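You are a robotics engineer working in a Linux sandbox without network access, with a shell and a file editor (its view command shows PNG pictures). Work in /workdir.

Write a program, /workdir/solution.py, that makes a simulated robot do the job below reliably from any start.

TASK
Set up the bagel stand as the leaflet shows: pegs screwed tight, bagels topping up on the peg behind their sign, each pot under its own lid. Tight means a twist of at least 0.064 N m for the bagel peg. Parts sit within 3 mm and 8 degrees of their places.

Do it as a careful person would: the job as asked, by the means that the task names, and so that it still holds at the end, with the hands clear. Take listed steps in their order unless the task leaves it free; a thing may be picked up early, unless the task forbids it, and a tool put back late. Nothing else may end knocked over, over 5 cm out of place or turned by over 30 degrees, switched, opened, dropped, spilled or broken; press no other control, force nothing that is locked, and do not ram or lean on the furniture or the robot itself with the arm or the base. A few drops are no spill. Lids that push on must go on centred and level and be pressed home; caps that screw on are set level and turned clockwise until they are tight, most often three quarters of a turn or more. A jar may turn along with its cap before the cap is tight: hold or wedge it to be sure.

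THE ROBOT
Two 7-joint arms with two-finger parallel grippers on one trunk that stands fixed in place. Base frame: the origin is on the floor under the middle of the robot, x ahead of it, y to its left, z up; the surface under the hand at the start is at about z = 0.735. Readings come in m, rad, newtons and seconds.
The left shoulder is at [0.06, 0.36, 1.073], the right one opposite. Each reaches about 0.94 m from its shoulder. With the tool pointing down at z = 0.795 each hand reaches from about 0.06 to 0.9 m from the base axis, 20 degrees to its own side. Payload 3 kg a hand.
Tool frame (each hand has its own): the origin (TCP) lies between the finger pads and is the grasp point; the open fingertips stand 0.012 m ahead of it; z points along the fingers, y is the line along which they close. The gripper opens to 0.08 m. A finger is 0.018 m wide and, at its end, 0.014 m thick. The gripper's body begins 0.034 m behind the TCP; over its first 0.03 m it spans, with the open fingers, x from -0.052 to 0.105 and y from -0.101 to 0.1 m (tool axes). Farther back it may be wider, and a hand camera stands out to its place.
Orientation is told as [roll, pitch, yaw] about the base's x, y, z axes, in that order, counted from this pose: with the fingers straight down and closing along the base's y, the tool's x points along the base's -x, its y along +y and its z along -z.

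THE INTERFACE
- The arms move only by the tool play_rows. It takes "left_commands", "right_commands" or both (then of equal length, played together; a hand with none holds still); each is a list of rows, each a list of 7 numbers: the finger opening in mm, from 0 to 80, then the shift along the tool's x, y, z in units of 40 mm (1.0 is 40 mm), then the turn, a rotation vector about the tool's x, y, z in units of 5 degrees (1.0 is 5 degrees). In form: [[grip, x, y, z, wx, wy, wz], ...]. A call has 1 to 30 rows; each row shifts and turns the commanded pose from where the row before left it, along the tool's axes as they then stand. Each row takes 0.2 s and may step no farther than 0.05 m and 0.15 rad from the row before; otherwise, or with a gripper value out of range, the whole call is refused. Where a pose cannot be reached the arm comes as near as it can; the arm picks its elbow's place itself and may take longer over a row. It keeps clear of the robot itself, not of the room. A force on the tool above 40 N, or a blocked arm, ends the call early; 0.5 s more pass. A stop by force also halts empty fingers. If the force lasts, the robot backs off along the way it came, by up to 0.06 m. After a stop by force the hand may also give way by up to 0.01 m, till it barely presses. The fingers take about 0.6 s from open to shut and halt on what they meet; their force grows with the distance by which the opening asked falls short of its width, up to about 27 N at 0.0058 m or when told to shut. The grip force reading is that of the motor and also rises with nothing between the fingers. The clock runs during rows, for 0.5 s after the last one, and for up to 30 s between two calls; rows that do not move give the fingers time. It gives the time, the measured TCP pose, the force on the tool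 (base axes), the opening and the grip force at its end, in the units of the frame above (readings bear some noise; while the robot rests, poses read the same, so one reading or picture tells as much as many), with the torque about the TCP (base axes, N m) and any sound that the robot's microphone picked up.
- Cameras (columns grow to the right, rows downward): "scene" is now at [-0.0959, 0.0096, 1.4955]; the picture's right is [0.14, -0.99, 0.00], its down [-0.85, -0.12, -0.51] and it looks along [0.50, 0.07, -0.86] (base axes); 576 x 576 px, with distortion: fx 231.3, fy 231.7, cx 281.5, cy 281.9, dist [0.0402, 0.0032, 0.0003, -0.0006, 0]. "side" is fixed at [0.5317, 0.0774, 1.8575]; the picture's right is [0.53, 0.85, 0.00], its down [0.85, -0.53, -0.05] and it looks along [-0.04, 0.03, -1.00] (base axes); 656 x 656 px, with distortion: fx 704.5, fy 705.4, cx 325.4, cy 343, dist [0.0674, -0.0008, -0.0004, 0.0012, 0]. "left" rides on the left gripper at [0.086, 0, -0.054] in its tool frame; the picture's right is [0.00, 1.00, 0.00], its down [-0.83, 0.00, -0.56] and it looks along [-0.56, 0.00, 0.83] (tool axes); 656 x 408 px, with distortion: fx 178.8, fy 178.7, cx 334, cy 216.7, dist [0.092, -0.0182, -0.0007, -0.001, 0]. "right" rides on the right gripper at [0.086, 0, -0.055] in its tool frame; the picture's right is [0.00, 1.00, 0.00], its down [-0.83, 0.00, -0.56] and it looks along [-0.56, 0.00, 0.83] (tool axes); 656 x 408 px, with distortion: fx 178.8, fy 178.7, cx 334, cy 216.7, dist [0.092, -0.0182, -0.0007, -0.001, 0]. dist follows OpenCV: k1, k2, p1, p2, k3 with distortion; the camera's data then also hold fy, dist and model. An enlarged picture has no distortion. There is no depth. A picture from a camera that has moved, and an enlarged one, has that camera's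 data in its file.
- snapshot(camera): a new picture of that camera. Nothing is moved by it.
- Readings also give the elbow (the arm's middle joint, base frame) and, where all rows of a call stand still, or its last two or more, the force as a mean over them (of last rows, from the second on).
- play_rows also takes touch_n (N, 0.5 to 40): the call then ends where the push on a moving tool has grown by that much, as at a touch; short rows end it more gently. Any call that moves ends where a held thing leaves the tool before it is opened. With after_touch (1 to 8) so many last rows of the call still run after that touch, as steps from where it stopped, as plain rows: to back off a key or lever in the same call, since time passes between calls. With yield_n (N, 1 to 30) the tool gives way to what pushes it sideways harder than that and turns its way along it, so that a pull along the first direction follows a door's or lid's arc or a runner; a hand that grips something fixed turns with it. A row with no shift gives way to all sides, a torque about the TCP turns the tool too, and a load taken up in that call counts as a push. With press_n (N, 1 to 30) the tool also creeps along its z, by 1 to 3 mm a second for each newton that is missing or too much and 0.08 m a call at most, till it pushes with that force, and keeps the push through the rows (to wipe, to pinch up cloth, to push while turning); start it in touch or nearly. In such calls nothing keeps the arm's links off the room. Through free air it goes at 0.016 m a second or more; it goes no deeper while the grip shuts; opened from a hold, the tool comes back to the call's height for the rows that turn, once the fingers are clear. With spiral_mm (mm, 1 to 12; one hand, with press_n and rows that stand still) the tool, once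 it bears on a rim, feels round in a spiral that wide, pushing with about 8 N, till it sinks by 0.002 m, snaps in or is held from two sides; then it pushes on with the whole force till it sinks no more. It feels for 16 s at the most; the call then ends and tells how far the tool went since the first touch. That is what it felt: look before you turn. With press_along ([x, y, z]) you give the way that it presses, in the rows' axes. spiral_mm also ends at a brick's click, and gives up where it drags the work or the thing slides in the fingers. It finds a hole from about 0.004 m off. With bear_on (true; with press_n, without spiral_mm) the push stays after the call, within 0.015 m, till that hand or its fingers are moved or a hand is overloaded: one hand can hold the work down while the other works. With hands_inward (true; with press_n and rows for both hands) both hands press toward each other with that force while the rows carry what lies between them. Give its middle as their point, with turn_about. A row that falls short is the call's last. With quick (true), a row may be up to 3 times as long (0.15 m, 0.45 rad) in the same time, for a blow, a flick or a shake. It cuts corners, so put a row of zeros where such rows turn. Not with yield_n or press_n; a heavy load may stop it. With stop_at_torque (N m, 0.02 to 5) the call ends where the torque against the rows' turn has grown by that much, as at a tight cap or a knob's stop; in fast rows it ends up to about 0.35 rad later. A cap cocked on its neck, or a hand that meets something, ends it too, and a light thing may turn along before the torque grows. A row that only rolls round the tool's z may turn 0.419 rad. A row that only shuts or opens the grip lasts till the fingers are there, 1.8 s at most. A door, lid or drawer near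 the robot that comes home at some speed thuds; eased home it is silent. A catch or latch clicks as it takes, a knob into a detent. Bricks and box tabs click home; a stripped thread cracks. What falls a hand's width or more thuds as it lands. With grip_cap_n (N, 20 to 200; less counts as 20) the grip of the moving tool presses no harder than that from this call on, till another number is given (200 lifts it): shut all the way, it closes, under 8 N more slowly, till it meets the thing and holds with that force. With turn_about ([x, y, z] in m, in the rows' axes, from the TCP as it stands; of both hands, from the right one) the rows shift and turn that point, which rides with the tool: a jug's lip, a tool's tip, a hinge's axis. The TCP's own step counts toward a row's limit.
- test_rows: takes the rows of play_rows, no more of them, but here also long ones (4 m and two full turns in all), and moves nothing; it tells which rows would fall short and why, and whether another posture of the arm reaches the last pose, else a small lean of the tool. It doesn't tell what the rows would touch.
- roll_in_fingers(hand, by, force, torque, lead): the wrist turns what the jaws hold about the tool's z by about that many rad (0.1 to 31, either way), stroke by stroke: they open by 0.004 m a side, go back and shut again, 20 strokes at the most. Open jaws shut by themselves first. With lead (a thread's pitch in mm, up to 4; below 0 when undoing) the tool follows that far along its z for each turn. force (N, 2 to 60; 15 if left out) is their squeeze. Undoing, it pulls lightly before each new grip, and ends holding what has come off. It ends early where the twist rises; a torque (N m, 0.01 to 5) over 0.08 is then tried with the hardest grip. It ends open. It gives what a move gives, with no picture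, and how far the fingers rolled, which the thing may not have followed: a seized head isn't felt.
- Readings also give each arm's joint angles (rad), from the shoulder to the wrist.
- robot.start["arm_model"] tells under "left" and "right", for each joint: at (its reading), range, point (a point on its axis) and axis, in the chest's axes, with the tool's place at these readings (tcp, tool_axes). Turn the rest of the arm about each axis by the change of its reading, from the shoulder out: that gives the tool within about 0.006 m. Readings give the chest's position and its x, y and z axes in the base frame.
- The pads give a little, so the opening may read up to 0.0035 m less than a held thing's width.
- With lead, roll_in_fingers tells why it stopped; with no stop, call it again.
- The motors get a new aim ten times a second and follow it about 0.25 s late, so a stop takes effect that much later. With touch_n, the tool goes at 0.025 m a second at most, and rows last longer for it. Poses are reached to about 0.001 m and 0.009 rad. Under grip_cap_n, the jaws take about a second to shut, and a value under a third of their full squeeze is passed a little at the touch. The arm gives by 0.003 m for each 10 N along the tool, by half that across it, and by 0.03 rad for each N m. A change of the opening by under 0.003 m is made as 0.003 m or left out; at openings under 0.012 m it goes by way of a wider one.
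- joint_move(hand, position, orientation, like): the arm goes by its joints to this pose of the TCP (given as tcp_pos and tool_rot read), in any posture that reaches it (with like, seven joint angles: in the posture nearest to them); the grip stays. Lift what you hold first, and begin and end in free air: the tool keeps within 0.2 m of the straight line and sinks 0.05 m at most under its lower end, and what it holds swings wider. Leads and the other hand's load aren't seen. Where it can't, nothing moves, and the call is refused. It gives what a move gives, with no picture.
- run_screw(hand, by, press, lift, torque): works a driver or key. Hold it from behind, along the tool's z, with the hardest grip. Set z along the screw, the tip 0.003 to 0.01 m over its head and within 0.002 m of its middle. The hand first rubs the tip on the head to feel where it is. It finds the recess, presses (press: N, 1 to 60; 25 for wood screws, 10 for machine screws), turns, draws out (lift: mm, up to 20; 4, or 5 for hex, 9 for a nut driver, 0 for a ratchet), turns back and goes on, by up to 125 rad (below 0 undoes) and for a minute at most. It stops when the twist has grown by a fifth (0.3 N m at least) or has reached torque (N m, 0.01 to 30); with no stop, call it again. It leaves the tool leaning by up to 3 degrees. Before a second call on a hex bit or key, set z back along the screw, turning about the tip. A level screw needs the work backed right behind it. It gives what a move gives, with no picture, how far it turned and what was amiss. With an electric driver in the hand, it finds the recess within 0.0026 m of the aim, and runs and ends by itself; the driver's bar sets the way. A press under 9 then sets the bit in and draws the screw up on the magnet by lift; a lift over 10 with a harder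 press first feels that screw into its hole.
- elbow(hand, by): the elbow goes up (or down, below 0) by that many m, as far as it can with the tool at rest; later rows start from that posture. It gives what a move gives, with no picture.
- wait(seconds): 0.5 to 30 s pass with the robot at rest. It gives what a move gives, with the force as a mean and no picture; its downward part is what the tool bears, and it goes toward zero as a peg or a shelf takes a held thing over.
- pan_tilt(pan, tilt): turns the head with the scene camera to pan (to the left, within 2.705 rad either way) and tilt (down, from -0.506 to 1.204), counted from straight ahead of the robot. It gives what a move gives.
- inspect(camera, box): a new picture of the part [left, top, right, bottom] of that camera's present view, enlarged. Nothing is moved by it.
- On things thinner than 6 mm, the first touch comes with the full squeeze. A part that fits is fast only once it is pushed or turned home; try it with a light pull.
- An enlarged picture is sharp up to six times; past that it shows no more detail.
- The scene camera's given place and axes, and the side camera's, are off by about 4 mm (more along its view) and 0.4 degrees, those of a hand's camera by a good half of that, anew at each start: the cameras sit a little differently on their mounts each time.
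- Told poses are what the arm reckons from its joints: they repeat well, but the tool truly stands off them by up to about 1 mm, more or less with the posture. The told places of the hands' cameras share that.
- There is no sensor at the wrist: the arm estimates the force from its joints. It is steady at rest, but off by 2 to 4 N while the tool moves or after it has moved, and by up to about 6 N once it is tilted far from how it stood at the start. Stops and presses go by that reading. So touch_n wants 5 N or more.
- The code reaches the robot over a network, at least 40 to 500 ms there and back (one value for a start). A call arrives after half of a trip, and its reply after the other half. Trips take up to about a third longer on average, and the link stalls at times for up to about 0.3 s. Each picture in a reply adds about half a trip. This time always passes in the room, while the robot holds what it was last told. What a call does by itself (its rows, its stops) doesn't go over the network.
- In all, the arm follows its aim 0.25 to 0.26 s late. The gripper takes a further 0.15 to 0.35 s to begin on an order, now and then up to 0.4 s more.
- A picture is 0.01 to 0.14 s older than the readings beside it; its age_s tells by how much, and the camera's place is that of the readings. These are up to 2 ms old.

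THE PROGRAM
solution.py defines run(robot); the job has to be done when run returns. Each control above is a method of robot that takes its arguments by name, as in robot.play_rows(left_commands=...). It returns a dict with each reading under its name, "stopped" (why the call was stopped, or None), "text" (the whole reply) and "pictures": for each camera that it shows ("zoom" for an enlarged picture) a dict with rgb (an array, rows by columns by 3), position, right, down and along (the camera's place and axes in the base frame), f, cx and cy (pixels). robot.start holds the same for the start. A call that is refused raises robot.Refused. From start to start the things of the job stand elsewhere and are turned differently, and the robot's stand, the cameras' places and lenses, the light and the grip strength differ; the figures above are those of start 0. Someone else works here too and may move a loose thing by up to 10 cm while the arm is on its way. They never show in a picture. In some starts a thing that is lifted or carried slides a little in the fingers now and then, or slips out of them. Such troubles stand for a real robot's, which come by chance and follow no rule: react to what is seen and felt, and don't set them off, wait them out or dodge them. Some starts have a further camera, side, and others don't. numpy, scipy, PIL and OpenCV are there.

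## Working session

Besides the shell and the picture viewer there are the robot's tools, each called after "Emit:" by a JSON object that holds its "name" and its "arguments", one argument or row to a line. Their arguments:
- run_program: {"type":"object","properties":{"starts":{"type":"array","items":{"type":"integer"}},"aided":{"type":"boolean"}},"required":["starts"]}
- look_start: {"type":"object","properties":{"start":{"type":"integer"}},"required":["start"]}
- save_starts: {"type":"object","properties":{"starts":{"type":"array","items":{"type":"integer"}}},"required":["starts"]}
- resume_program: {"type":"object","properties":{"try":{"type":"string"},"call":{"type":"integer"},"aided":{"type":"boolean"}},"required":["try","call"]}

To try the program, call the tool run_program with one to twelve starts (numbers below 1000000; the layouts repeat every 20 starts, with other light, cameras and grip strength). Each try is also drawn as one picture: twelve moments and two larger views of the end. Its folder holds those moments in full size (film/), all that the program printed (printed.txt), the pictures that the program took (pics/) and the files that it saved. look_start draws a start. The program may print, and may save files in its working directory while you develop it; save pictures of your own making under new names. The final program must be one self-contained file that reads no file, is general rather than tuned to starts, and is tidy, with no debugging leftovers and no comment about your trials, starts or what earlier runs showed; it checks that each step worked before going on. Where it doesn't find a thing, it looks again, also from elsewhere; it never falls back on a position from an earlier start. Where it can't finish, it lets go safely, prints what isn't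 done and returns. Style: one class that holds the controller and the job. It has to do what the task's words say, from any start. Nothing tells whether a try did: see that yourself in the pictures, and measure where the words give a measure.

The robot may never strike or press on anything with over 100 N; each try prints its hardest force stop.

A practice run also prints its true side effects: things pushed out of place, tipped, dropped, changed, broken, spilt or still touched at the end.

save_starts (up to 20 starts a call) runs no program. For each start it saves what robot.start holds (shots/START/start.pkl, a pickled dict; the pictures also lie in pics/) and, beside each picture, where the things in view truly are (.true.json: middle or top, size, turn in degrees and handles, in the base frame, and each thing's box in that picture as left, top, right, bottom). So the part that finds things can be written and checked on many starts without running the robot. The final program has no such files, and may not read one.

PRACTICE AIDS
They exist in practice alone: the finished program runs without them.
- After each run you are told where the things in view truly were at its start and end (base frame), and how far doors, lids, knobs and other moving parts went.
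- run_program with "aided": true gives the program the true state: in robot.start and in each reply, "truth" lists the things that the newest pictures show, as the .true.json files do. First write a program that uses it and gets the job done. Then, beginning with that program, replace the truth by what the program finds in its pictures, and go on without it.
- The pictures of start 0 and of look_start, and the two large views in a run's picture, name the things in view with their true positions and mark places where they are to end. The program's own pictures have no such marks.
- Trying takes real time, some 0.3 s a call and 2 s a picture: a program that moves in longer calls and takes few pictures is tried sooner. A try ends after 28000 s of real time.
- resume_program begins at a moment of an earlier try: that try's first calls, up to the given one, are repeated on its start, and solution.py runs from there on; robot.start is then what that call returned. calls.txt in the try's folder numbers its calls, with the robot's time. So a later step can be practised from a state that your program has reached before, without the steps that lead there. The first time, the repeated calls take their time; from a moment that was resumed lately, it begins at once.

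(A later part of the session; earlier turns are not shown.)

```bash
cd /workdir; cp dev/job_v10.py dev/job.py; python dev/clean.py /workdir/solution.py; cmp solution.py dev/solution_clean_v10.py && echo same; wc solution.py; sed -n 1,420p solution.py
```

```text
1594 lines
same
 1594 10404 84566 solution.py
"""Sets up the bagel stand: pegs, bagels, signs, pots and lids, in the leaflet's order."""
from functools import lru_cache
from types import SimpleNamespace as Record

import cv2
import numpy as np
from scipy.spatial import ConvexHull, cKDTree
from scipy.spatial.transform import Rotation

MM = 0.001
DEG = np.pi / 180
UP = np.array([0.0, 0.0, 1.0])
DOWN = np.diag([-1.0, 1.0, -1.0])  # the tool's axes at zero roll, pitch and yaw
TABLE = 0.735


# ---------------------------------------------------------------- poses

def spin(vector):
    return Rotation.from_rotvec(vector).as_matrix()


def spin_of(matrix):
    return Rotation.from_matrix(matrix).as_rotvec()


def frame(turn=np.eye(3), origin=(0, 0, 0)):
    pose = np.eye(4)
    pose[:3, :3], pose[:3, 3] = turn, origin
    return pose


def inverse(pose):
    return frame(pose[:3, :3].T, -pose[:3, :3].T @ pose[:3, 3])


def apply(pose, points):
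    return np.asarray(points) @ pose[:3, :3].T + pose[:3, 3]


def shifted(pose, by):
    return frame(pose[:3, :3], pose[:3, 3] + by)


def upright(origin, yaw=0.0):
    return frame(spin(yaw * UP), origin)


def tool_pose(origin, yaw, tilt=0.0):
    """Fingers down, closing along a level line; a tilt above zero lifts the camera's side."""
    return frame(spin(yaw * UP) @ DOWN @ spin([0, tilt, 0]), origin)


def yaw_of(pose):
    return np.arctan2(-pose[0, 1], pose[1, 1])


def wrap(angle):
    return (angle + np.pi) % (2 * np.pi) - np.pi


def length(vectors):
    return np.linalg.norm(vectors, axis=-1)


def dot(a, b):
    return (a * b).sum(-1)


def unit(vectors):
    return vectors / np.maximum(length(vectors), 1e-12)[..., None]


# ---------------------------------------------------------------- shapes of the things

def make_shape(profile, colours, core=None, grain=3.0):
    """A body whose profile (mm) is swept round the z axis, or round a flat rectangle of half sides core.
    colours marks the stretches of the profile that show a pot's spread (1) or may show it (2)."""
    points, paints = [np.array(profile[0], float)], []
    for index, (a, b) in enumerate(zip(profile, profile[1:])):
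        count = int(np.ceil(length(np.subtract(b, a)) / grain))
        points += list(np.linspace(a, b, count + 1)[1:])
        paints += [colours.get(index, 0)] * count
    radius, height = np.array(points).T
    if core is None:
        angle = np.arange(48) * np.pi / 24
        outline = radius[:, None, None] * np.stack([np.cos(angle), np.sin(angle)], -1)
    else:
        corners = np.array([[1, -1], [1, 1], [-1, 1], [-1, -1], [1, -1]], float)
        sides = 2 * (np.array(core) + radius.max())
        ring = np.vstack([np.linspace(corners[i], corners[i + 1], int(sides[(i + 1) % 2] / grain) + 1,
                                      endpoint=False) for i in range(4)])
        outline = (radius[:, None, None] + core) * ring
    rings = np.dstack([outline, np.broadcast_to(height[:, None], outline.shape[:2])]) * MM
    ahead = np.roll(rings, -1, 1)
    areas = np.cross(ahead[1:] - rings[:-1], rings[1:] - ahead[:-1]) / 2
    number = np.arange(areas[..., 0].size).reshape(areas.shape[:2])
    starts = np.vstack([rings[1:-1].reshape(-1, 3), rings[:-1].reshape(-1, 3)])
    ends = np.vstack([ahead[1:-1].reshape(-1, 3), rings[1:].reshape(-1, 3)])
    pairs = np.vstack([np.stack([number[:-1], number[1:]], -1).reshape(-1, 2),
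                       np.stack([np.roll(number, 1, 1), number], -1).reshape(-1, 2)])
    normals = unit(areas.reshape(-1, 3))
    raster = np.zeros((int(height.max() * 4) + 80, int(radius.max() * 4) + 40), np.uint8)
    cv2.fillPoly(raster, [np.round(np.array(profile) * 4 + [0, 40]).astype(np.int32)], 1)
    field = cv2.distanceTransform(1 - raster, cv2.DIST_L2, 5) - cv2.distanceTransform(raster, cv2.DIST_L2, 5)
    vertices = rings.reshape(-1, 3)
    spread = np.unique(np.round(vertices / (max(grain, 4) * MM)), axis=0, return_index=True)[1]
    sizes = length(areas).ravel()
    chunks = [rings[radius > radius.max() / 2].reshape(-1, 3), rings[radius <= radius.max() / 2].reshape(-1, 3)]
    return Record(core=core, height=height.max() * MM, field=field * MM / 4,
                  cloud=vertices[spread], hull=vertices[ConvexHull(vertices).vertices],
                  chunks=[chunk[ConvexHull(chunk).vertices] for chunk in chunks],
                  faces=(rings[:-1] + rings[1:] + ahead[:-1] + ahead[1:]).reshape(-1, 3) / 4,
                  normals=normals, paints=np.repeat(paints, rings.shape[1]),
                  spots=np.searchsorted(np.cumsum(sizes), sizes.sum() * (np.arange(409) + 0.5) / 409),
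                  edges=(starts + ends) / 2, runs=unit(ends - starts), pairs=pairs,
                  sharp=(normals[pairs[:, 0]] * normals[pairs[:, 1]]).sum(1) < 0.3)


def distance_to(thing, points):
    """Signed distance from points to a thing's surface; true up to 10 mm."""
    shape, local = thing.shape, apply(inverse(thing.pose), points) / MM
    if shape.core is None:
        radius = np.hypot(local[..., 0], local[..., 1])
    else:
        radius = (np.abs(local[..., :2]) - shape.core).max(-1)
    rows = np.clip(local[..., 2] * 4 + 40.5, 0, shape.field.shape[0] - 1).astype(int)
    columns = np.clip(radius * 4 + 0.5, 0, shape.field.shape[1] - 1).astype(int)
    return shape.field[rows, columns]


def make_slab(half_x, half_y, height, bevel, grain, feet=0):
    r = half_y
    profile = [(0, feet), (r - bevel, feet), (r, feet + bevel), (r, height - bevel), (r - bevel, height), (0, height)]
    return make_shape(profile, {}, (half_x - half_y, 0), grain)


SHAPES = {
    "peg": make_shape([(0, 0), (20, 0), (20, 11.7), (18.7, 13), (6.5, 13), (6.5, 91), (3.5, 95), (0, 95)], {}),
    "bagel": make_shape([(19.4 + 10.3 * np.sin(a) * (1 + np.cos(a) ** 2 / 12),
                          10 - 10 * np.cos(a) * (1 + np.sin(a) ** 2 / 12)) for a in np.arange(26) * np.pi / 12], {}),
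    "sign": make_slab(25, 5, 34, 0.5, 2),
    "pot": make_shape([(0, 0), (22.5, 0), (24, 1.5), (24, 33), (23, 34), (20.5, 34), (20.5, 22), (0, 22)],
                      {5: 2, 6: 1}),
    "lid": make_shape([(0, 0), (18, 0), (20, 4), (20, 6), (25, 6), (25, 9), (15, 11.5), (6.5, 12), (7.5, 24),
                       (5, 27), (0, 27)], {}),
    "board": make_slab(150, 100, 25, 0.3, 6, feet=3),
    "tray": make_slab(130, 130, 7, 0.5, 8),
    "leaflet": make_slab(212, 150, 2, 0.2, 10),
}

STUDS = np.array([[-100, 55, 25], [0, 55, 25], [100, 55, 25]]) * MM
SLOTS = np.array([[-100, -5, 25], [0, -5, 25], [100, -5, 25]]) * MM
WELLS = np.array([[-50, -60, 25], [50, -60, 25]]) * MM


def make_rims():
    """Points on the rims of the board's slots and wells, and the way that each rim runs (anticlockwise)."""
    corners = np.array([[1, -1, 0], [1, 1, 0], [-1, 1, 0], [-1, -1, 0], [1, -1, 0]]) * [25.75, 5.75, 0] * MM
    sides = list(zip(corners, corners[1:], (8, 20, 8, 20)))
    slot = np.vstack([np.linspace(a, b, count + 4)[2:-2] for a, b, count in sides])
    slot_runs = np.vstack([[unit(b - a)] * count for a, b, count in sides])
    angle = np.arange(48) * np.pi / 24
    well = np.stack([np.cos(angle), np.sin(angle), 0 * angle], -1)
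    return (np.vstack([c + slot for c in SLOTS] + [c + 24.8 * MM * well for c in WELLS]),
            np.vstack([slot_runs] * 3 + [np.cross(UP, well)] * 2))


RIMS, RIM_RUNS = make_rims()


def convex(corners):
    return Record(corners=corners, planes=np.unique(ConvexHull(corners).equations.round(6), axis=0))


@lru_cache
def hand_pieces(opening):
    """The hand as convex pieces in the tool's frame: six of the fingers, then five of the body."""
    def piece(*layers):
        return convex(np.array([(x, y, -h) for h, xs, ys in layers for x in xs for y in ys]) * MM)

    pieces = []
    for side in (-1, 1):
        def span(inner, outer):
            return side * (opening / MM / 2 + inner), side * (opening / MM / 2 + outer)
        pieces += [piece((-12, (-7, 7), span(0, 14.5)), (-9, (-9, 9), span(0, 14.5)), (6.5, (-9, 9), span(0, 14.5))),
                   piece((6.5, (-9, 9), span(7, 15)), (24, (-10.5, 10.5), span(16, 27))),
                   piece((23, (-10.5, 10.5), span(10, 27)), (35, (-10.5, 10.5), span(10, 27)))]
    return pieces + [
        piece((34, (-14, 14), (-96, 96)), (48, (-20, 20), (-102, 102)), (100, (-24, 24), (-102, 102))),
        piece((44, (-53, -27), (-21, 21)), (85, (-53, -27), (-21, 21))),
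        piece((52, (97,), (-15, 15)), (62, (75,), (-15, 15)), (72, (111,), (-15, 15)), (86, (92,), (-15, 15))),
        piece((70, (82,), (-8, 8)), (81, (87,), (-8, 8)), (90, (28,), (-8, 8)), (101, (32,), (-8, 8))),
        piece((95, (-33, 33), (-33, 33)), (108, (-48, 48), (-90, 90)), (145, (-48, 48), (-90, 90)),
              (290, (-50, 50), (-50, 50)))]


def distance_to_pieces(pieces, points):
    """A lower bound of the distance from points to the nearest of some convex pieces."""
    return np.min([(points @ p.planes[:, :3].T + p.planes[:, 3]).max(-1) for p in pieces], axis=0)


# ---------------------------------------------------------------- pictures

def project(view, points):
    local = apply(inverse(view.pose), points)
    return view.centre + view.focal * local[..., :2] / np.maximum(local[..., 2:], 0.005)


def on_level(view, pixels, height):
    rays = np.c_[(pixels - view.centre) / view.focal, np.ones(len(pixels))] @ view.pose[:3, :3].T
    return view.pose[:3, 3] + rays * (height - view.pose[2, 3]) / np.minimum(rays[..., 2:], -1e-3)


def in_picture(view, pixels, margin=0):
    return ((pixels >= margin) & (pixels <= np.array(view.image.shape[1::-1]) - 1 - margin)).all(-1)


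def sample(image, pixels):
    grid = np.asarray(pixels, np.float32).reshape(-1, pixels.shape[-2], 2)
    values = cv2.remap(image, grid, None, cv2.INTER_LINEAR, borderMode=cv2.BORDER_CONSTANT)
    return values.reshape(pixels.shape[:-1] + image.shape[2:])


def hidden(view, points, thing, others):
    """Which points the thing itself, other things or the fingers hide from the camera."""
    steps = np.r_[2:100:2, 100:260:4][:, None] * MM
    steps = steps[steps[:, 0] < length(view.pose[:3, 3] - points).max(initial=0)]
    sights = (view.pose[:3, 3] - points)[:, None]
    rays = points[:, None] + np.minimum(steps, length(sights)[..., None]) * unit(sights)
    blocked = (distance_to(thing, rays) < -0.6 * MM).any(1)
    for other in others:
        if other is not thing:
            blocked |= (distance_to(other, rays) < (-0.6 if other.kind == "board" else 1.2) * MM).any(1)
    if view.fingers:
        blocked |= (distance_to_pieces(view.fingers, apply(inverse(view.tool), rays)) < 1.2 * MM).any(1)
    return blocked


def visible_edges(view, thing, others):
    """Points on a thing's outline and creases (own frame), their directions, and which are dark on their left."""
    shape = thing.shape
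    eye = apply(inverse(thing.pose), view.pose[:3, 3])
    facing = (((eye - shape.faces) * shape.normals).sum(1) > 0)[shape.pairs]
    chosen = (facing[:, 0] != facing[:, 1]) | (facing.all(1) & shape.sharp)
    if thing.kind == "bagel":
        chosen &= length(shape.edges[:, :2]) > 20 * MM
    points, runs = shape.edges[chosen], (shape.runs * np.where(facing[:, :1], 1, -1))[chosen]
    rim = np.full(len(points), thing.kind == "bagel")
    if thing.kind == "board":
        points, runs, rim = np.vstack([points, RIMS]), np.vstack([runs, RIM_RUNS]), np.r_[rim, [True] * len(RIMS)]
    placed = apply(thing.pose, points)
    seen = in_picture(view, project(view, placed), 4)
    seen[seen] = ~hidden(view, placed[seen], thing, others)
    return points[seen], runs[seen], rim[seen]


def without_seeds(view, image):
    size = int(view.focal * 1.5 * MM / (view.pose[2, 3] - TABLE)) * 2 + 3
    return cv2.morphologyEx(image, cv2.MORPH_CLOSE, cv2.getStructuringElement(cv2.MORPH_ELLIPSE, (size, size)))


def edge_image(view, thing):
    """The picture in which a thing's edges show best: for a bagel, how much more red than blue there is."""
    if thing.kind != "bagel":
        return view.image
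    return np.dstack([without_seeds(view, view.image[..., 0] - view.image[..., 2])] * 3)


def edge_offsets(view, image, points, runs, rim, reach):
    """How far off each point the picture's edge lies (m, across the sight), and how that varies with the point."""
    pixels = project(view, points)
    along = unit(project(view, points + 0.1 * MM * runs) - pixels)
    across = np.stack([-along[:, 1], along[:, 0]], -1)
    slope = np.stack([((project(view, points + 0.1 * MM * axis) - pixels) * across).sum(1) for axis in np.eye(3)], -1)
    scale = np.maximum(length(slope) / (0.1 * MM), 1.0)
    width = np.maximum(reach * scale, 2.0)
    count = int(min(np.ceil(1.5 * width.max()), 60)) + 1
    steps = np.arange(-count, count + 1.0)
    line = pixels[:, None] + steps[:, None] * across[:, None]
    profile = sum(sample(image, line + k * along[:, None]) for k in (-1.5, 0, 1.5)) / 3
    change = profile[:, 2:] - profile[:, :-2]
    strength = np.where(rim[:, None], np.maximum(change.sum(-1), 0) / 3 ** 0.5, length(change))
    strength *= in_picture(view, line[:, 1:-1], 3)
    before, here, after = strength[:, :-2], strength[:, 1:-1], strength[:, 2:]
    merit = np.sqrt(here) * ((here > before) & (here >= after)) * np.exp(-0.5 * (steps[2:-2] / width[:, None]) ** 2)
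    best = (np.arange(len(points)), merit.argmax(1))
    bend = np.minimum(before[best] - 2 * here[best] + after[best], -1e-6)
    offset = steps[2:-2][best[1]] + np.clip((before[best] - after[best]) / (2 * bend), -0.5, 0.5)
    trust = np.clip(here[best] / 0.12 - 0.2, 0, 1) * (merit[best] > 0)
    return offset / scale, unit(slope), trust, scale


def fit_edges(views, thing, others, shift, turn, reach=4 * MM, near=None, mount=None, grip=None):
    """Moves a thing till its edges lie on those in the pictures; returns the share of them that do.

    shift and turn are the doubts about its pose along and about the base's axes. Edges close to the point
    near count most. With mount, the doubts about the camera's place on the hand, that is corrected too.
    The thing turns about its middle; with grip, an upright frame, that frame's origin and axes count instead.
    """
    pivot = thing.shape.height / 2 * UP if grip is None else apply(inverse(thing.pose), grip[:3, 3])
    axes = np.eye(3) if grip is None else grip[:3, :3]
    doubts = np.r_[shift, turn, mount if mount is not None else []] + 1e-7
    moved, share = np.zeros(len(doubts)), 0.0
    images = [edge_image(view, thing) for view in views]
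    for stage, span in enumerate(np.r_[np.geomspace(reach, 0.5 * MM, 7), 0.5 * MM]):
        middle = apply(thing.pose, pivot)
        if stage % 3 == 0:
            edges = [visible_edges(view, thing, others) for view in views]
        slopes, offsets, weights, grains = [], [], [], []
        for view, image, (points, runs, rim) in zip(views, images, edges):
            if not len(points):
                continue
            points, runs = apply(thing.pose, points), runs @ thing.pose[:3, :3].T
            offset, normal, trust, scale = edge_offsets(view, image, points, runs, rim, span)
            slope = [normal @ axes, np.cross(points - middle, normal) @ axes]
            if mount is not None:
                slope += [-normal @ view.tool[:3, :3], -np.cross(points - view.pose[:3, 3], normal) @ view.tool[:3, :3]]
            grain = 0.15 * MM + 0.5 / scale
            closeness = 1.0 if near is None else 1 / (1 + (length(points - near) / 0.06) ** 2)
            slopes.append(np.hstack(slope))
            offsets.append(offset)
            weights.append(trust * closeness / (4 * grain ** 2))
            grains.append(grain)
        if sum(map(len, offsets)) < 12:
            return 0.0
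        slopes, offsets, weights, grains = map(np.concatenate, (slopes, offsets, weights, grains))
        step = np.zeros(len(doubts))
        for _ in range(6):
            robust = weights / (1 + ((offsets - slopes @ step) / (grains + span / 3)) ** 2) ** 2
            step = np.linalg.solve(slopes.T * robust @ slopes + np.diag(doubts ** -2),
                                   slopes.T * robust @ offsets - moved / doubts ** 2)
        moved += step
        thing.pose = frame(spin(axes @ step[3:6]), middle + axes @ step[:3]) @ shifted(thing.pose, -middle)
        if mount is not None:
            for view in views:
                local = inverse(view.tool) @ view.pose
                view.pose = view.tool @ frame(spin(step[9:]) @ local[:3, :3], local[:3, 3] + step[6:9])
        share = np.mean((np.abs(offsets - slopes @ step) < 1.5 * grains) & (weights > 0))
    return share


# ---------------------------------------------------------------- finding things by their colours

# Against the table's colour: log red / green, log blue / green, log brightness; then the spread of each.
COLOURS = {
    "table": [(0, 0, -0.1, 0.035, 0.04, 0.35)],
    "blue": [(-0.1, 0.42, -0.3, 0.1, 0.1, 0.4), (-0.38, 0.58, -0.65, 0.08, 0.07, 0.3)],
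    "green": [(-0.17, -0.26, -0.35, 0.06, 0.11, 0.35), (-0.34, -0.39, -0.65, 0.06, 0.07, 0.25)],
    "blue spread": [(0.35, -0.16, -0.45, 0.06, 0.08, 0.2)],
    "green spread": [(-0.02, -0.43, -0.3, 0.04, 0.07, 0.2)],
    "sesame": [(0.15, -0.02, 0.1, 0.035, 0.04, 0.3)],
    "poppy": [(0.07, 0.1, -1.05, 0.05, 0.07, 0.28), (0.26, 0.1, -1.4, 0.08, 0.07, 0.22)],
    "onion": [(0.68, -0.5, -0.45, 0.08, 0.16, 0.28), (0.66, -0.72, -0.95, 0.07, 0.22, 0.22),
              (0.8, -1.2, -0.85, 0.07, 0.22, 0.22)],
    "dough": [(0.38, -0.28, -0.15, 0.07, 0.08, 0.3), (0.55, -0.36, -0.3, 0.1, 0.06, 0.25)],
    "beech": [(0.3, -0.16, -0.05, 0.045, 0.055, 0.25)],
    "board": [(0.42, -0.04, -0.6, 0.06, 0.05, 0.2)],
    "tray": [(0.13, 0.12, 0.25, 0.035, 0.04, 0.2), (0.42, -0.3, -0.15, 0.1, 0.07, 0.25)],
    "leaflet": [(0.13, 0.06, 0.1, 0.035, 0.04, 0.2)],
}
FIXTURES = ("leaflet", "board", "tray")


def tones(image):
    return np.dstack([image[..., 0] - image[..., 1], image[..., 2] - image[..., 1], image.mean(-1)])


def likeness(view, colour):
    """For each pixel, from 0 to 1, how far it has this colour."""
    if colour not in view.maps:
        models = np.array(COLOURS[colour], np.float32)
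        apart = np.min([(((view.tones - model[:3]) / model[3:]) ** 2).sum(-1) for model in models], axis=0)
        view.maps[colour] = 1 / (1 + (apart / 7) ** 3)
    return view.maps[colour]


def cover(view, clouds):
    """The pixels that the convex hulls of these clouds of points take up."""
    mask = np.zeros(view.image.shape[:2], np.uint8)
    for cloud in clouds:
        ahead = cloud[apply(inverse(view.pose), cloud)[:, 2] > 0.01]
        if len(ahead) > 2:
            cv2.fillConvexPoly(mask, cv2.convexHull(np.round(project(view, ahead)).astype(np.int32)), 1)
    return mask > 0


def evidence_for(view, thing, others):
    """For each pixel and each paint of the thing, from -1 to 1, how far it speaks for the thing."""
    body = likeness(view, thing.colour)
    if thing.kind == "bagel":
        body = without_seeds(view, body)
    spread = likeness(view, thing.colour + " spread") if thing.kind == "pot" else body
    evidence = 2 * np.dstack([body, np.maximum(spread, body / 2), np.maximum(spread, body)]) - 1
    if thing.kind in FIXTURES:
        evidence = np.maximum(evidence, -0.2 - 0.8 * likeness(view, "table")[..., None])
        evidence[~cover(view, [view.table])] *= 0.4
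    clouds = [apply(other.pose, chunk) for other in others if other.kind not in ("board", "tray")
              for chunk in other.shape.chunks]
    clouds += [apply(view.tool, piece.corners) for piece in view.fingers]
    evidence[cover(view, clouds)] = -0.1
    return evidence


def agreement(view, shape, evidence, turn, origins):
    """The evidence summed over a shape's outline at each of these origins, and the size of that outline."""
    points = origins[:, None] + shape.faces[shape.spots] @ turn.T
    weights = np.maximum((unit(view.pose[:3, 3] - points) * (shape.normals[shape.spots] @ turn.T)).sum(-1), 0)
    values = sample(evidence, project(view, points))[:, np.arange(len(shape.spots)), shape.paints[shape.spots]]
    return (weights * values).sum(1), weights.sum(1)


def best_match(view, thing, evidence, turns, spots, step):
    """The thing's likeliest pose, resting in one of these ways on one of these spots, and its match up to 1."""
    shape, best = thing.shape, Record(total=0.0)
    size = view.focal * np.ptp(shape.hull, axis=0).max() / np.median(length(spots - view.pose[:3, 3]))
    nearby = cv2.blur((evidence[..., 0] > 0).astype(np.float32), (int(size / 2) + 1,) * 2)
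    promise = sample(nearby, project(view, spots + shape.height / 3 * UP)[:, None])[:, 0]
    spots = spots[np.argsort(-promise)[:min((promise > 0.1).sum(), 600)]]
```

```bash
cd /workdir; sed -n 420,820p solution.py
```

```text
    def consider(turn, origins):
        totals, sizes = agreement(view, shape, evidence, turn, origins)
        if totals.max() > best.total:
            i = totals.argmax()
            best.total, best.match, best.pose = totals[i], totals[i] / sizes[i], frame(turn, origins[i])

    for turn in turns if len(spots) else ():
        hull = shape.hull @ turn.T
        consider(turn, spots - np.r_[(hull.min(0) + hull.max(0))[:2] / 2, min(hull[:, 2].min(), 0)])
    if best.total == 0:
        return None, 0.0
    around = np.array([(x, y, 0) for x in range(-2, 3) for y in range(-2, 3)])
    for scale in (1 / 2, 1 / 4, 1 / 8):
        pose = best.pose
        for yaw in np.arange(-2, 3) * 10 * DEG * scale if len(turns) > 1 else [0]:
            consider(spin(yaw * UP) @ pose[:3, :3], pose[:3, 3] + around * step * scale)
    return best.pose, best.match


def match_of(view, thing, others):
    """How well the colours show the thing where it is thought to be (up to 1), and the share of it in sight."""
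    evidence = evidence_for(view, thing, others)
    in_sight = np.ones_like(evidence) * (evidence != np.float32(-0.1))
    turn, origins = thing.pose[:3, :3], thing.pose[None, :3, 3]
    total, size = np.ravel(agreement(view, thing.shape, evidence * in_sight, turn, origins))
    seen, _ = np.ravel(agreement(view, thing.shape, in_sight, turn, origins))
    return total / max(seen, 1e-6), seen / size


def commonest_tone(views, points):
    """The tone that most of these points have."""
    found = []
    for view in views:
        pixels = project(view, points)
        found.append(sample(tones(view.image), pixels[None])[0][in_picture(view, pixels, 2)])
    found = np.vstack(found)
    found = found[::len(found) // 800 + 1]
    alike = length((found[:, None] - found) * [1, 1, 0.15]) < 0.04
    return np.median(found[alike[alike.sum(1).argmax()]], axis=0)


def topping_of(view, bagel, others):
    """A bagel's flavour by its flakes or seeds; "plain" for its underside, None where too little of it shows."""
    around, across = np.meshgrid(np.arange(0, 360, 3) * DEG, np.arange(-45, 46, 7.5) * DEG)
    radius, height = 20 + 10 * np.sin(across), 10 + 10 * np.cos(across)
    points = apply(bagel.pose, np.dstack([radius * np.cos(around), radius * np.sin(around), height]) * MM)
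    pixels = project(view, points)
    seen = in_picture(view, pixels, 2) & ~hidden(view, points.reshape(-1, 3), bagel, others).reshape(around.shape)
    seen &= np.roll(seen, 3, 1)
    if seen.mean() < 0.3:
        return None
    found = sample(view.tones, pixels)
    red, blue, light = (found - np.roll(found, 3, 1))[seen].T
    if np.percentile(np.abs(light), 75) < 0.065:
        return "plain"
    if np.mean(found[seen][:, 0] > 0.55) > 0.1:
        return "onion"
    if np.mean((blue - red) * light) > 0.62 * np.var(light):
        return "sesame"
    return "poppy"


def lettering_of(view, sign):
    """How far the lettering on a sign's near face speaks for its being the right way up; the word sits high."""
    face = np.sign(apply(inverse(sign.pose), view.pose[:3, 3])[1])
    x, z = np.meshgrid(np.arange(-21, 21.1, 0.7), np.arange(5, 29.1, 0.5))
    points = apply(sign.pose, np.dstack([x, np.full_like(x, 5 * face), z]) * MM)
    light = sample(view.tones[..., 2], project(view, points))
    return np.minimum(np.abs(np.diff(light)), 0.2).mean(1) @ (z[:, 0] - 17)


# ---------------------------------------------------------------- the arms

SIDES = {"left": 1, "right": -1}
SHOULDERS = {hand: np.array([0.06, 0.36 * side, 1.073]) for hand, side in SIDES.items()}
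REST = {"left": tool_pose([0.3, 0.68, 1.15], 0), "right": tool_pose([0.3, -0.58, 1.15], 0)}
UPPER_ARM, FOREARM = 0.3266, 0.3928  # from joint to joint


def bearing(offset):
    return np.arctan2(offset[..., 1], offset[..., 0])


def corner(a, b, opposite):
    return np.arccos(np.clip((a ** 2 + b ** 2 - opposite ** 2) / (2 * a * b), -1, 1))


def posture_of(hand, tools):
    """The arm that holds the tool so with its elbow on top: its joints' angles, its wrist (from the shoulder),
    and the hand's twist from the middle of the last joint's range."""
    side, across, axis = SIDES[hand], tools[..., :3, 1], tools[..., :3, 2]
    forearm = flange = tools[..., :3, 3] - 0.207 * axis - SHOULDERS[hand]
    for _ in range(6):
        outward = unit(forearm - dot(forearm, axis)[..., None] * axis)
        outward *= np.sign(dot(outward, flange))[..., None]
        wrist = flange - 0.088 * outward
        span, radial = length(wrist), unit(wrist * [1, 1, 0])
        upper = np.arccos(wrist[..., 2] / span) - corner(UPPER_ARM, span, FOREARM) - 0.255
        lower = np.arccos(wrist[..., 2] / span) + corner(FOREARM, span, UPPER_ARM) + 0.212
        forearm = np.sin(lower)[..., None] * radial + np.cos(lower)[..., None] * UP
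    hinge, level = np.cross(outward, axis), np.cross(UP, radial)
    twist = wrap(np.arctan2(-dot(across, outward), dot(across, hinge)) + side * 45 * DEG)
    angles = [-side * bearing(wrist), upper, 0.0, lower - upper,
              -side * np.arctan2(dot(np.cross(level, hinge), forearm), dot(level, hinge)),
              np.arctan2(dot(forearm, outward), dot(forearm, axis)), side * twist - 45 * DEG]
    return Record(angles=angles, wrist=wrist, twist=twist)


def twist_of(hand, tools):
    return posture_of(hand, tools).twist


def strain_of(hand, tools):
    """How near to its limits the arm is in these poses: zero at ease, infinite beyond them."""
    arm = posture_of(hand, tools)
    span, (skew, bend) = length(arm.wrist), arm.angles[4:6]
    strain = (np.maximum(span - 0.685, 0) / 0.01 + (arm.twist / 2.4) ** 8 + (skew / 1.2) ** 4
              + 10 * np.maximum(0.5 - bend, 0) * length(tools[..., :2, 2]))
    return np.where((length(arm.wrist[..., :2]) > 0.19) & (span < 0.713) & (abs(arm.twist) < 152 * DEG) & (bend > -0.5),
                    strain, np.inf)


def swing(hand, start, goal):
    """Poses from start to goal, a row apart, that go round the shoulder and keep the wrist in its range."""
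    ends = [pose[:3, 3] - SHOULDERS[hand] for pose in (start, goal)]
    arms = [posture_of(hand, pose) for pose in (start, goal)]
    polar = np.array([(length(end[:2]), bearing(end), end[2]) for end in ends])
    turn = np.diff([arm.twist + bearing(arm.wrist) for arm in arms])[0]
    rest = spin_of(start[:3, :3].T @ spin(-turn * UP) @ goal[:3, :3])
    way = length((polar[1] - polar[0]) * [1, polar[:, 0].max(), 1])
    spans = [0.42, 0.66] + [length(arm.wrist) for arm in arms]
    path = []
    for share in np.linspace(0, 1, int(max(way / 0.04, np.hypot(turn, length(rest)) / 0.13)) + 2):
        radius, angle, height = polar[0] + share * (polar[1] - polar[0])
        outward = np.array([np.cos(angle), np.sin(angle), 0])
        pose = frame(spin(share * turn * UP) @ start[:3, :3] @ spin(share * rest),
                     SHOULDERS[hand] + radius * outward + height * UP)
        span = length(posture_of(hand, pose).wrist)
        path.append(shifted(pose, (np.clip(span, min(spans), max(spans)) - span) * outward))
    return path


def make_rows(start, poses, opening, pace=0.048, turn_pace=0.145):
    rows = []
    for goal in poses:
        turn, way = spin_of(start[:3, :3].T @ goal[:3, :3]), goal[:3, 3] - start[:3, 3]
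        count = int(max(length(way) / pace, length(turn) / turn_pace)) + 1
        for index in range(count):
            shift = way @ start[:3, :3] @ spin(turn * index / count) / count
            rows.append(np.r_[opening / MM, shift / 0.04, turn / count / (5 * DEG)].tolist())
        start = goal
    return rows


def floor_room(hand, tools, floor):
    """How far the hand's body and its wrist stay above the floor in these poses."""
    body = np.vstack([piece.corners for piece in hand_pieces(0)[6:]])
    wrist = SHOULDERS[hand] + posture_of(hand, tools).wrist
    return np.minimum(tools[..., 2, 3] + (tools[..., 2, :3] @ body.T).min(-1), wrist[..., 2] - 0.075) - floor


def clearance(hand, tool, pieces, points, floor):
    """The least distance, up to 30 mm, of the hand and its wrist from these points and from the floor."""
    local = apply(inverse(tool), points)
    close = local[(np.abs(local[:, :2] - [0.025, 0]) < [0.115, 0.135]).all(1) & (local[:, 2] < 0.13)]
    return min(distance_to_pieces(pieces, close).min(initial=0.03), floor_room(hand, tool, floor),
               length(points - SHOULDERS[hand] - posture_of(hand, tool).wrist).min(initial=1) - 0.075)


def in_sight(eye, target, points):
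    """Whether the line of sight passes all these points with room to spare."""
    along = np.clip((points - eye) @ (target - eye) / length(target - eye) ** 2, 0, 0.8)
    return length(points - eye - along[:, None] * (target - eye)).min(initial=1) > 12 * MM


# ---------------------------------------------------------------- the job

FLAVOURS = ("sesame", "poppy", "onion")
POT_COLOURS = ("blue", "green")
SLOT_DEPTH, WELL_DEPTH = 7, 7

# The ways to hold each kind of thing: the hand's turn against it (degrees), its width there and the
# height of the fingertips over its foot (mm).
GRIPS = {"peg": [(0, 13, 69)], "bagel": [(0, 60, 1.6)], "sign": [(90, 50, 20), (90, 50, 25), (0, 10, 20)],
         "pot": [(0, 48, 17)], "lid": [(0, 15, 13)]}
# The ways in which each kind of thing may lie after a fall: its turn about its x and y axes (degrees).
LIES = {"peg": [(0, 0), (99.6, 0)], "bagel": [(0, 0)], "sign": [(0, 0), (90, 0), (0, 90)],
        "pot": [(0, 0), (90, 0), (180, 0)], "lid": [(0, 0), (90, 0), (138, 0)]}
# The ways to hold it then: along which of its axes the fingers close (None for the one it has tipped about),
# how far from its foot, its width there, and the least height of the fingertips (mm).
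ASKEW_GRIPS = {"peg": [(None, 60, 13, 2), (None, 82, 13, 2), (None, 35, 13, 2), (2, 6.5, 13, 29)],
               "bagel": [(None, 10, 60, 1.6), (None, 10, 60, 6.5)],
               "sign": [(0, 24, 50, 1.6), (1, 24, 10, 2), (2, 17, 34, 1.6), (0, 30, 50, 27)],
               "pot": [(None, 24, 48, 2), (2, 17, 34, 27)], "lid": [(None, 7.5, 50, 2)]}
# The most that it is turned back at one go (degrees), and from how high it then tips over by itself (mm).
RIGHTING = {"peg": (102, 0), "bagel": (108, 15), "sign": (93, 0), "pot": (93, 0), "lid": (93, 5)}
TILTS = (0, -12, 12, -22, 22, -32, 32, 38, 44, -42)
TURNS = np.array([upright((0, 0, 0), turn * DEG) for turn in range(0, 360, 15)])
PAST_PEG = (38, 44)  # with these tilts the hand's body goes down beside a peg
SLACK = {"peg": 7, "bagel": 6, "sign": 1.5, "pot": 3, "lid": 5}  # mm short of home at which a thing is in
SURE = {"peg": 0.6, "bagel": 0.3, "sign": 0.78, "pot": 0.62, "lid": 0.62}  # share of edges that shows it in place
GRIP_CAP = 32  # N; the pads then slip on a peg's shaft before its thread can strip
PEG_TORQUE = 0.1
ROOMY = 12 * MM
MOST_TRIES = 8
SIGN_SHADE = 0.4 * MM  # a slot lies this much farther from the hand's camera than its shaded rim shows
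BAGEL_SHADE = 1.7 * MM  # and a held bagel this much nearer, by the sine of the hand's tilt
FEELS = np.array([(0, 0, 0), (0, 0, 0), (0, -1, 0), (0, 1, 0), (1, 0, 0), (-1, 0, 0), (0, -2, 0), (0, 2, 0)]) * 0.9 * MM


def new_thing(kind, colour, pose=None):
    """Its state is "standing", "dropped" (not yet known how it lies) or "askew" (known to lie amiss)."""
    return Record(kind=kind, shape=SHAPES[kind], colour=colour, pose=pose, flavour=None, seen_from=np.inf, placed=False,
                  state="standing")


def middle_of(thing):
    return apply(thing.pose, thing.shape.height / 2 * UP)


def top_of(thing):
    return apply(thing.pose, thing.shape.hull)[:, 2].max()


def foot_of(thing):
    return apply(thing.pose, thing.shape.hull)[:, 2].min()


def lie_of(thing):
    """The level axis that a thing has tipped about, and by how much."""
    hinge = unit(np.cross(UP, thing.pose[:3, 2]) + [1e-6, 0, 0])
    if thing.kind == "sign":
        axis = max(thing.pose[:3, :2].T, key=lambda axis: abs(axis @ hinge))
        hinge = unit(axis * [1, 1, 0]) * np.sign(axis @ hinge)
    return hinge, np.arccos(np.clip(thing.pose[2, 2], -1, 1))


def laid(shape, turn, spot):
    """The pose of a shape that is turned so, with its middle over a spot and its lowest point at that height."""
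    return frame(turn, spot - np.r_[turn[:2, 2] * shape.height / 2, (shape.hull @ turn[2]).min()])


def overturned(shape, pose):
    return pose @ frame(DOWN, shape.height * UP)


def in_front(view, thing, others):
    """Those others that may hide a thing from the camera."""
    far = length(middle_of(thing) - view.pose[:3, 3]) + 8 * MM
    return [other for other in others if other.kind in FIXTURES or length(middle_of(other) - view.pose[:3, 3]) < far]


def is_close(pose, other, shift, turn):
    return length(pose[:3, 3] - other[:3, 3]) < shift and length(spin_of(pose[:3, :3].T @ other[:3, :3])) < turn


def table_grid(xs, ys):
    return np.dstack(np.meshgrid(xs, ys, TABLE)).reshape(-1, 3)


def resting_turns(kind, lie=(0, 0)):
    if kind == "leaflet":
        return [spin(yaw * DEG * UP) @ spin([58.5 * DEG, 0, 0]) for yaw in range(-130, -49, 8)]
    span = {"board": 180, "sign": 180, "tray": 90}.get(kind, 360 if lie[0] % 180 else 1)
    return [spin(yaw * DEG * UP) @ spin(np.r_[lie, 0] * DEG) for yaw in range(0, span, 15)]


def grasps_of(thing, tilt):
    """The tool's poses in a thing's own frame, with the thing's width between the fingers."""
    rise, back = 9 * np.cos(tilt) + 7 * abs(np.sin(tilt)), frame(origin=-3 * MM * UP)
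    if thing.state != "askew":
        return {(rank, turn): (tool_pose((tips + rise) * MM * UP, turn * DEG, tilt) @ back, width * MM)
                for rank, (turn, width, tips) in enumerate(GRIPS[thing.kind])}
    grasps = {}
    for rank, (axis, height, width, tips) in enumerate(ASKEW_GRIPS[thing.kind]):
        across = lie_of(thing)[0] if axis is None else thing.pose[:3, axis]
        point = apply(thing.pose, height * MM * UP)
        point[2] = max(point[2], foot_of(thing) + (tips + rise) * MM)
        if abs(across[2]) < 0.4 and foot_of(thing) + (tips + 5) * MM < top_of(thing):
            for turn in (90, -90):
                tool = tool_pose(point, bearing(across) + turn * DEG, tilt) @ back
                grasps[rank, turn] = (inverse(thing.pose) @ tool, width * MM)
    return grasps


class BagelStand:
    """The controller of both arms and the cameras, and the job that they do."""

    def __init__(self, robot):
        self.robot, self.state = robot, robot.start
        self.opening = {hand: 80 * MM for hand in SIDES}
        self.cameras = {}
        for name in ("scene", *SIDES):
            picture = robot.start["pictures"][name]
            mount = inverse(self.tool(name)) @ self.camera_pose(picture)
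            self.cameras[name] = Record(lens=picture, told=mount, mount=mount, table=None)
        self.leaflet, self.board, self.tray = self.fixtures = [new_thing(kind, kind) for kind in FIXTURES]
        self.parts = ([new_thing("bagel", "dough") for _ in range(9)]
                      + [new_thing(kind, colour) for kind in ("pot", "lid") for colour in POT_COLOURS]
                      + [new_thing("peg", "beech") for _ in range(3)]
                      + [new_thing("sign", flavour) for flavour in FLAVOURS])
        self.table = self.outline = self.load = self.busy_hand = None
        self.bare = table_grid(np.linspace(0.45, 0.9, 25), np.linspace(-0.4, 0.8, 50))
        self.shunned, self.surveyed = [], False
        self.steps = self.make_steps()
        self.troubles = (RuntimeError, ValueError, cv2.error, robot.Refused)

    # ------------------------------------------------------------ moving

    def call(self, control, **arguments):
        reply = getattr(self.robot, control)(**arguments)
        if "left_tcp_pos" in reply:
            self.state = reply
            if self.load:
                self.load.thing.pose = self.tool(self.load.hand) @ inverse(self.load.grasp)
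        return reply

    def play(self, hand, rows, **options):
        return self.call("play_rows", **{hand + "_commands": rows}, **options)["stopped"]

    def tool(self, hand):
        if hand not in SIDES:
            return np.eye(4)
        return frame(Rotation.from_euler("xyz", self.state[hand + "_tool_rot"]).as_matrix() @ DOWN,
                     self.state[hand + "_tcp_pos"])

    def move(self, hand, poses, pace=0.048, **options):
        """Takes the hand through the poses; returns why it was stopped, if it was."""
        if self.load and self.load.hand == hand:
            pace = min(pace, 0.032)
        alarms = 0
        while poses:
            rows, stopped = make_rows(self.tool(hand), poses[:24], self.opening[hand], pace), None
            while rows and not stopped:
                stopped = self.play(hand, rows[:30], **options)
                rows = rows[30:]
            if not stopped:
                poses = poses[24:]
            elif "left the tool" in stopped and self.load and alarms < 4 and self.is_holding():
                alarms += 1
                poses = poses[np.argmin([length(pose[:3, 3] - self.tool(hand)[:3, 3]) for pose in poses]):]
            else:
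                return stopped
        return None

    def move_freely(self, hand, poses):
        stopped = self.move(hand, poses)
        if stopped:
            raise RuntimeError(f"the {hand} hand was stopped: {stopped}")
        if length(self.tool(hand)[:3, 3] - poses[-1][:3, 3]) > 10 * MM:
            self.shunned.append((hand, poses[-1]))
            raise RuntimeError(f"the {hand} hand fell short")

    def settle(self, hand, pose):
        """Eases the hand to a pose till it stands true; returns whether it met something."""
        for _ in range(3):
            if self.move(hand, [pose], touch_n=5):
                return True
            if length(self.tool(hand)[:2, 3] - pose[:2, 3]) < 0.45 * MM:
                break
        return False

    def set_fingers(self, hand, opening):
        self.opening[hand] = min(opening, 80 * MM)
        self.play(hand, [[self.opening[hand] / MM, 0, 0, 0, 0, 0, 0]], grip_cap_n=GRIP_CAP)

    def travel(self, hand, goal):
        """Takes the hand and its load to the goal, no higher than it takes to pass well over everything."""
        pieces, points = hand_pieces(self.opening[hand]), self.obstacles()
        if self.load and self.load.hand == hand:
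            hull = self.load.thing.shape.hull
            box = np.array(np.meshgrid(*zip(hull.min(0), hull.max(0)))).reshape(3, -1).T
            pieces = pieces + [convex(apply(inverse(self.load.grasp), box))]
        path = swing(hand, self.tool(hand), goal)
        ends = [clearance(hand, pose, pieces, points, TABLE) for pose in (path[0], goal)]
        margins = np.full(len(path), 20 * MM)
        for index, pose in enumerate(path):
            for end, gap in zip((path[0], goal), ends):
                margins[index] = min(margins[index], gap - MM + length(pose[:3, 3] - end[:3, 3]) / 5)
        heights = []
        for pose, margin in zip(path, margins):
            while pose[2, 3] < 1.1 and clearance(hand, pose, pieces, points, TABLE) < margin:
                pose = shifted(pose, 10 * MM * UP)
            heights.append(pose[2, 3])
        needed = np.pad(np.where(heights > np.array([pose[2, 3] for pose in path]), heights, 0), 1)
        heights = np.max([heights, needed[:-2], needed[2:]], axis=0)
        heights = np.minimum(np.maximum.accumulate(heights), np.maximum.accumulate(heights[::-1])[::-1])
        raised = [shifted(pose, (height - pose[2, 3]) * UP) for pose, height in zip(path, heights)]
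        self.move_freely(hand, [pose for pose in raised[:1] if pose[2, 3] > path[0][2, 3]] + raised[1:]
                         + [goal] * int(raised[-1][2, 3] > goal[2, 3] + MM))
        if self.elbow_aside(hand) > 0.06:
            self.call("elbow", hand=hand, by=0.3)

    def elbow_aside(self, hand):
        """How far the elbow stands out of the upright plane through the shoulder and the wrist."""
        aside = unit(np.cross(UP, posture_of(hand, self.tool(hand)).wrist))
        return abs((self.state[hand + "_elbow"] - SHOULDERS[hand]) @ aside)

    def unwind(self, hand):
        """High above the table, puts back the shoulder's joints, which wind up against each other as the hand works."""
```

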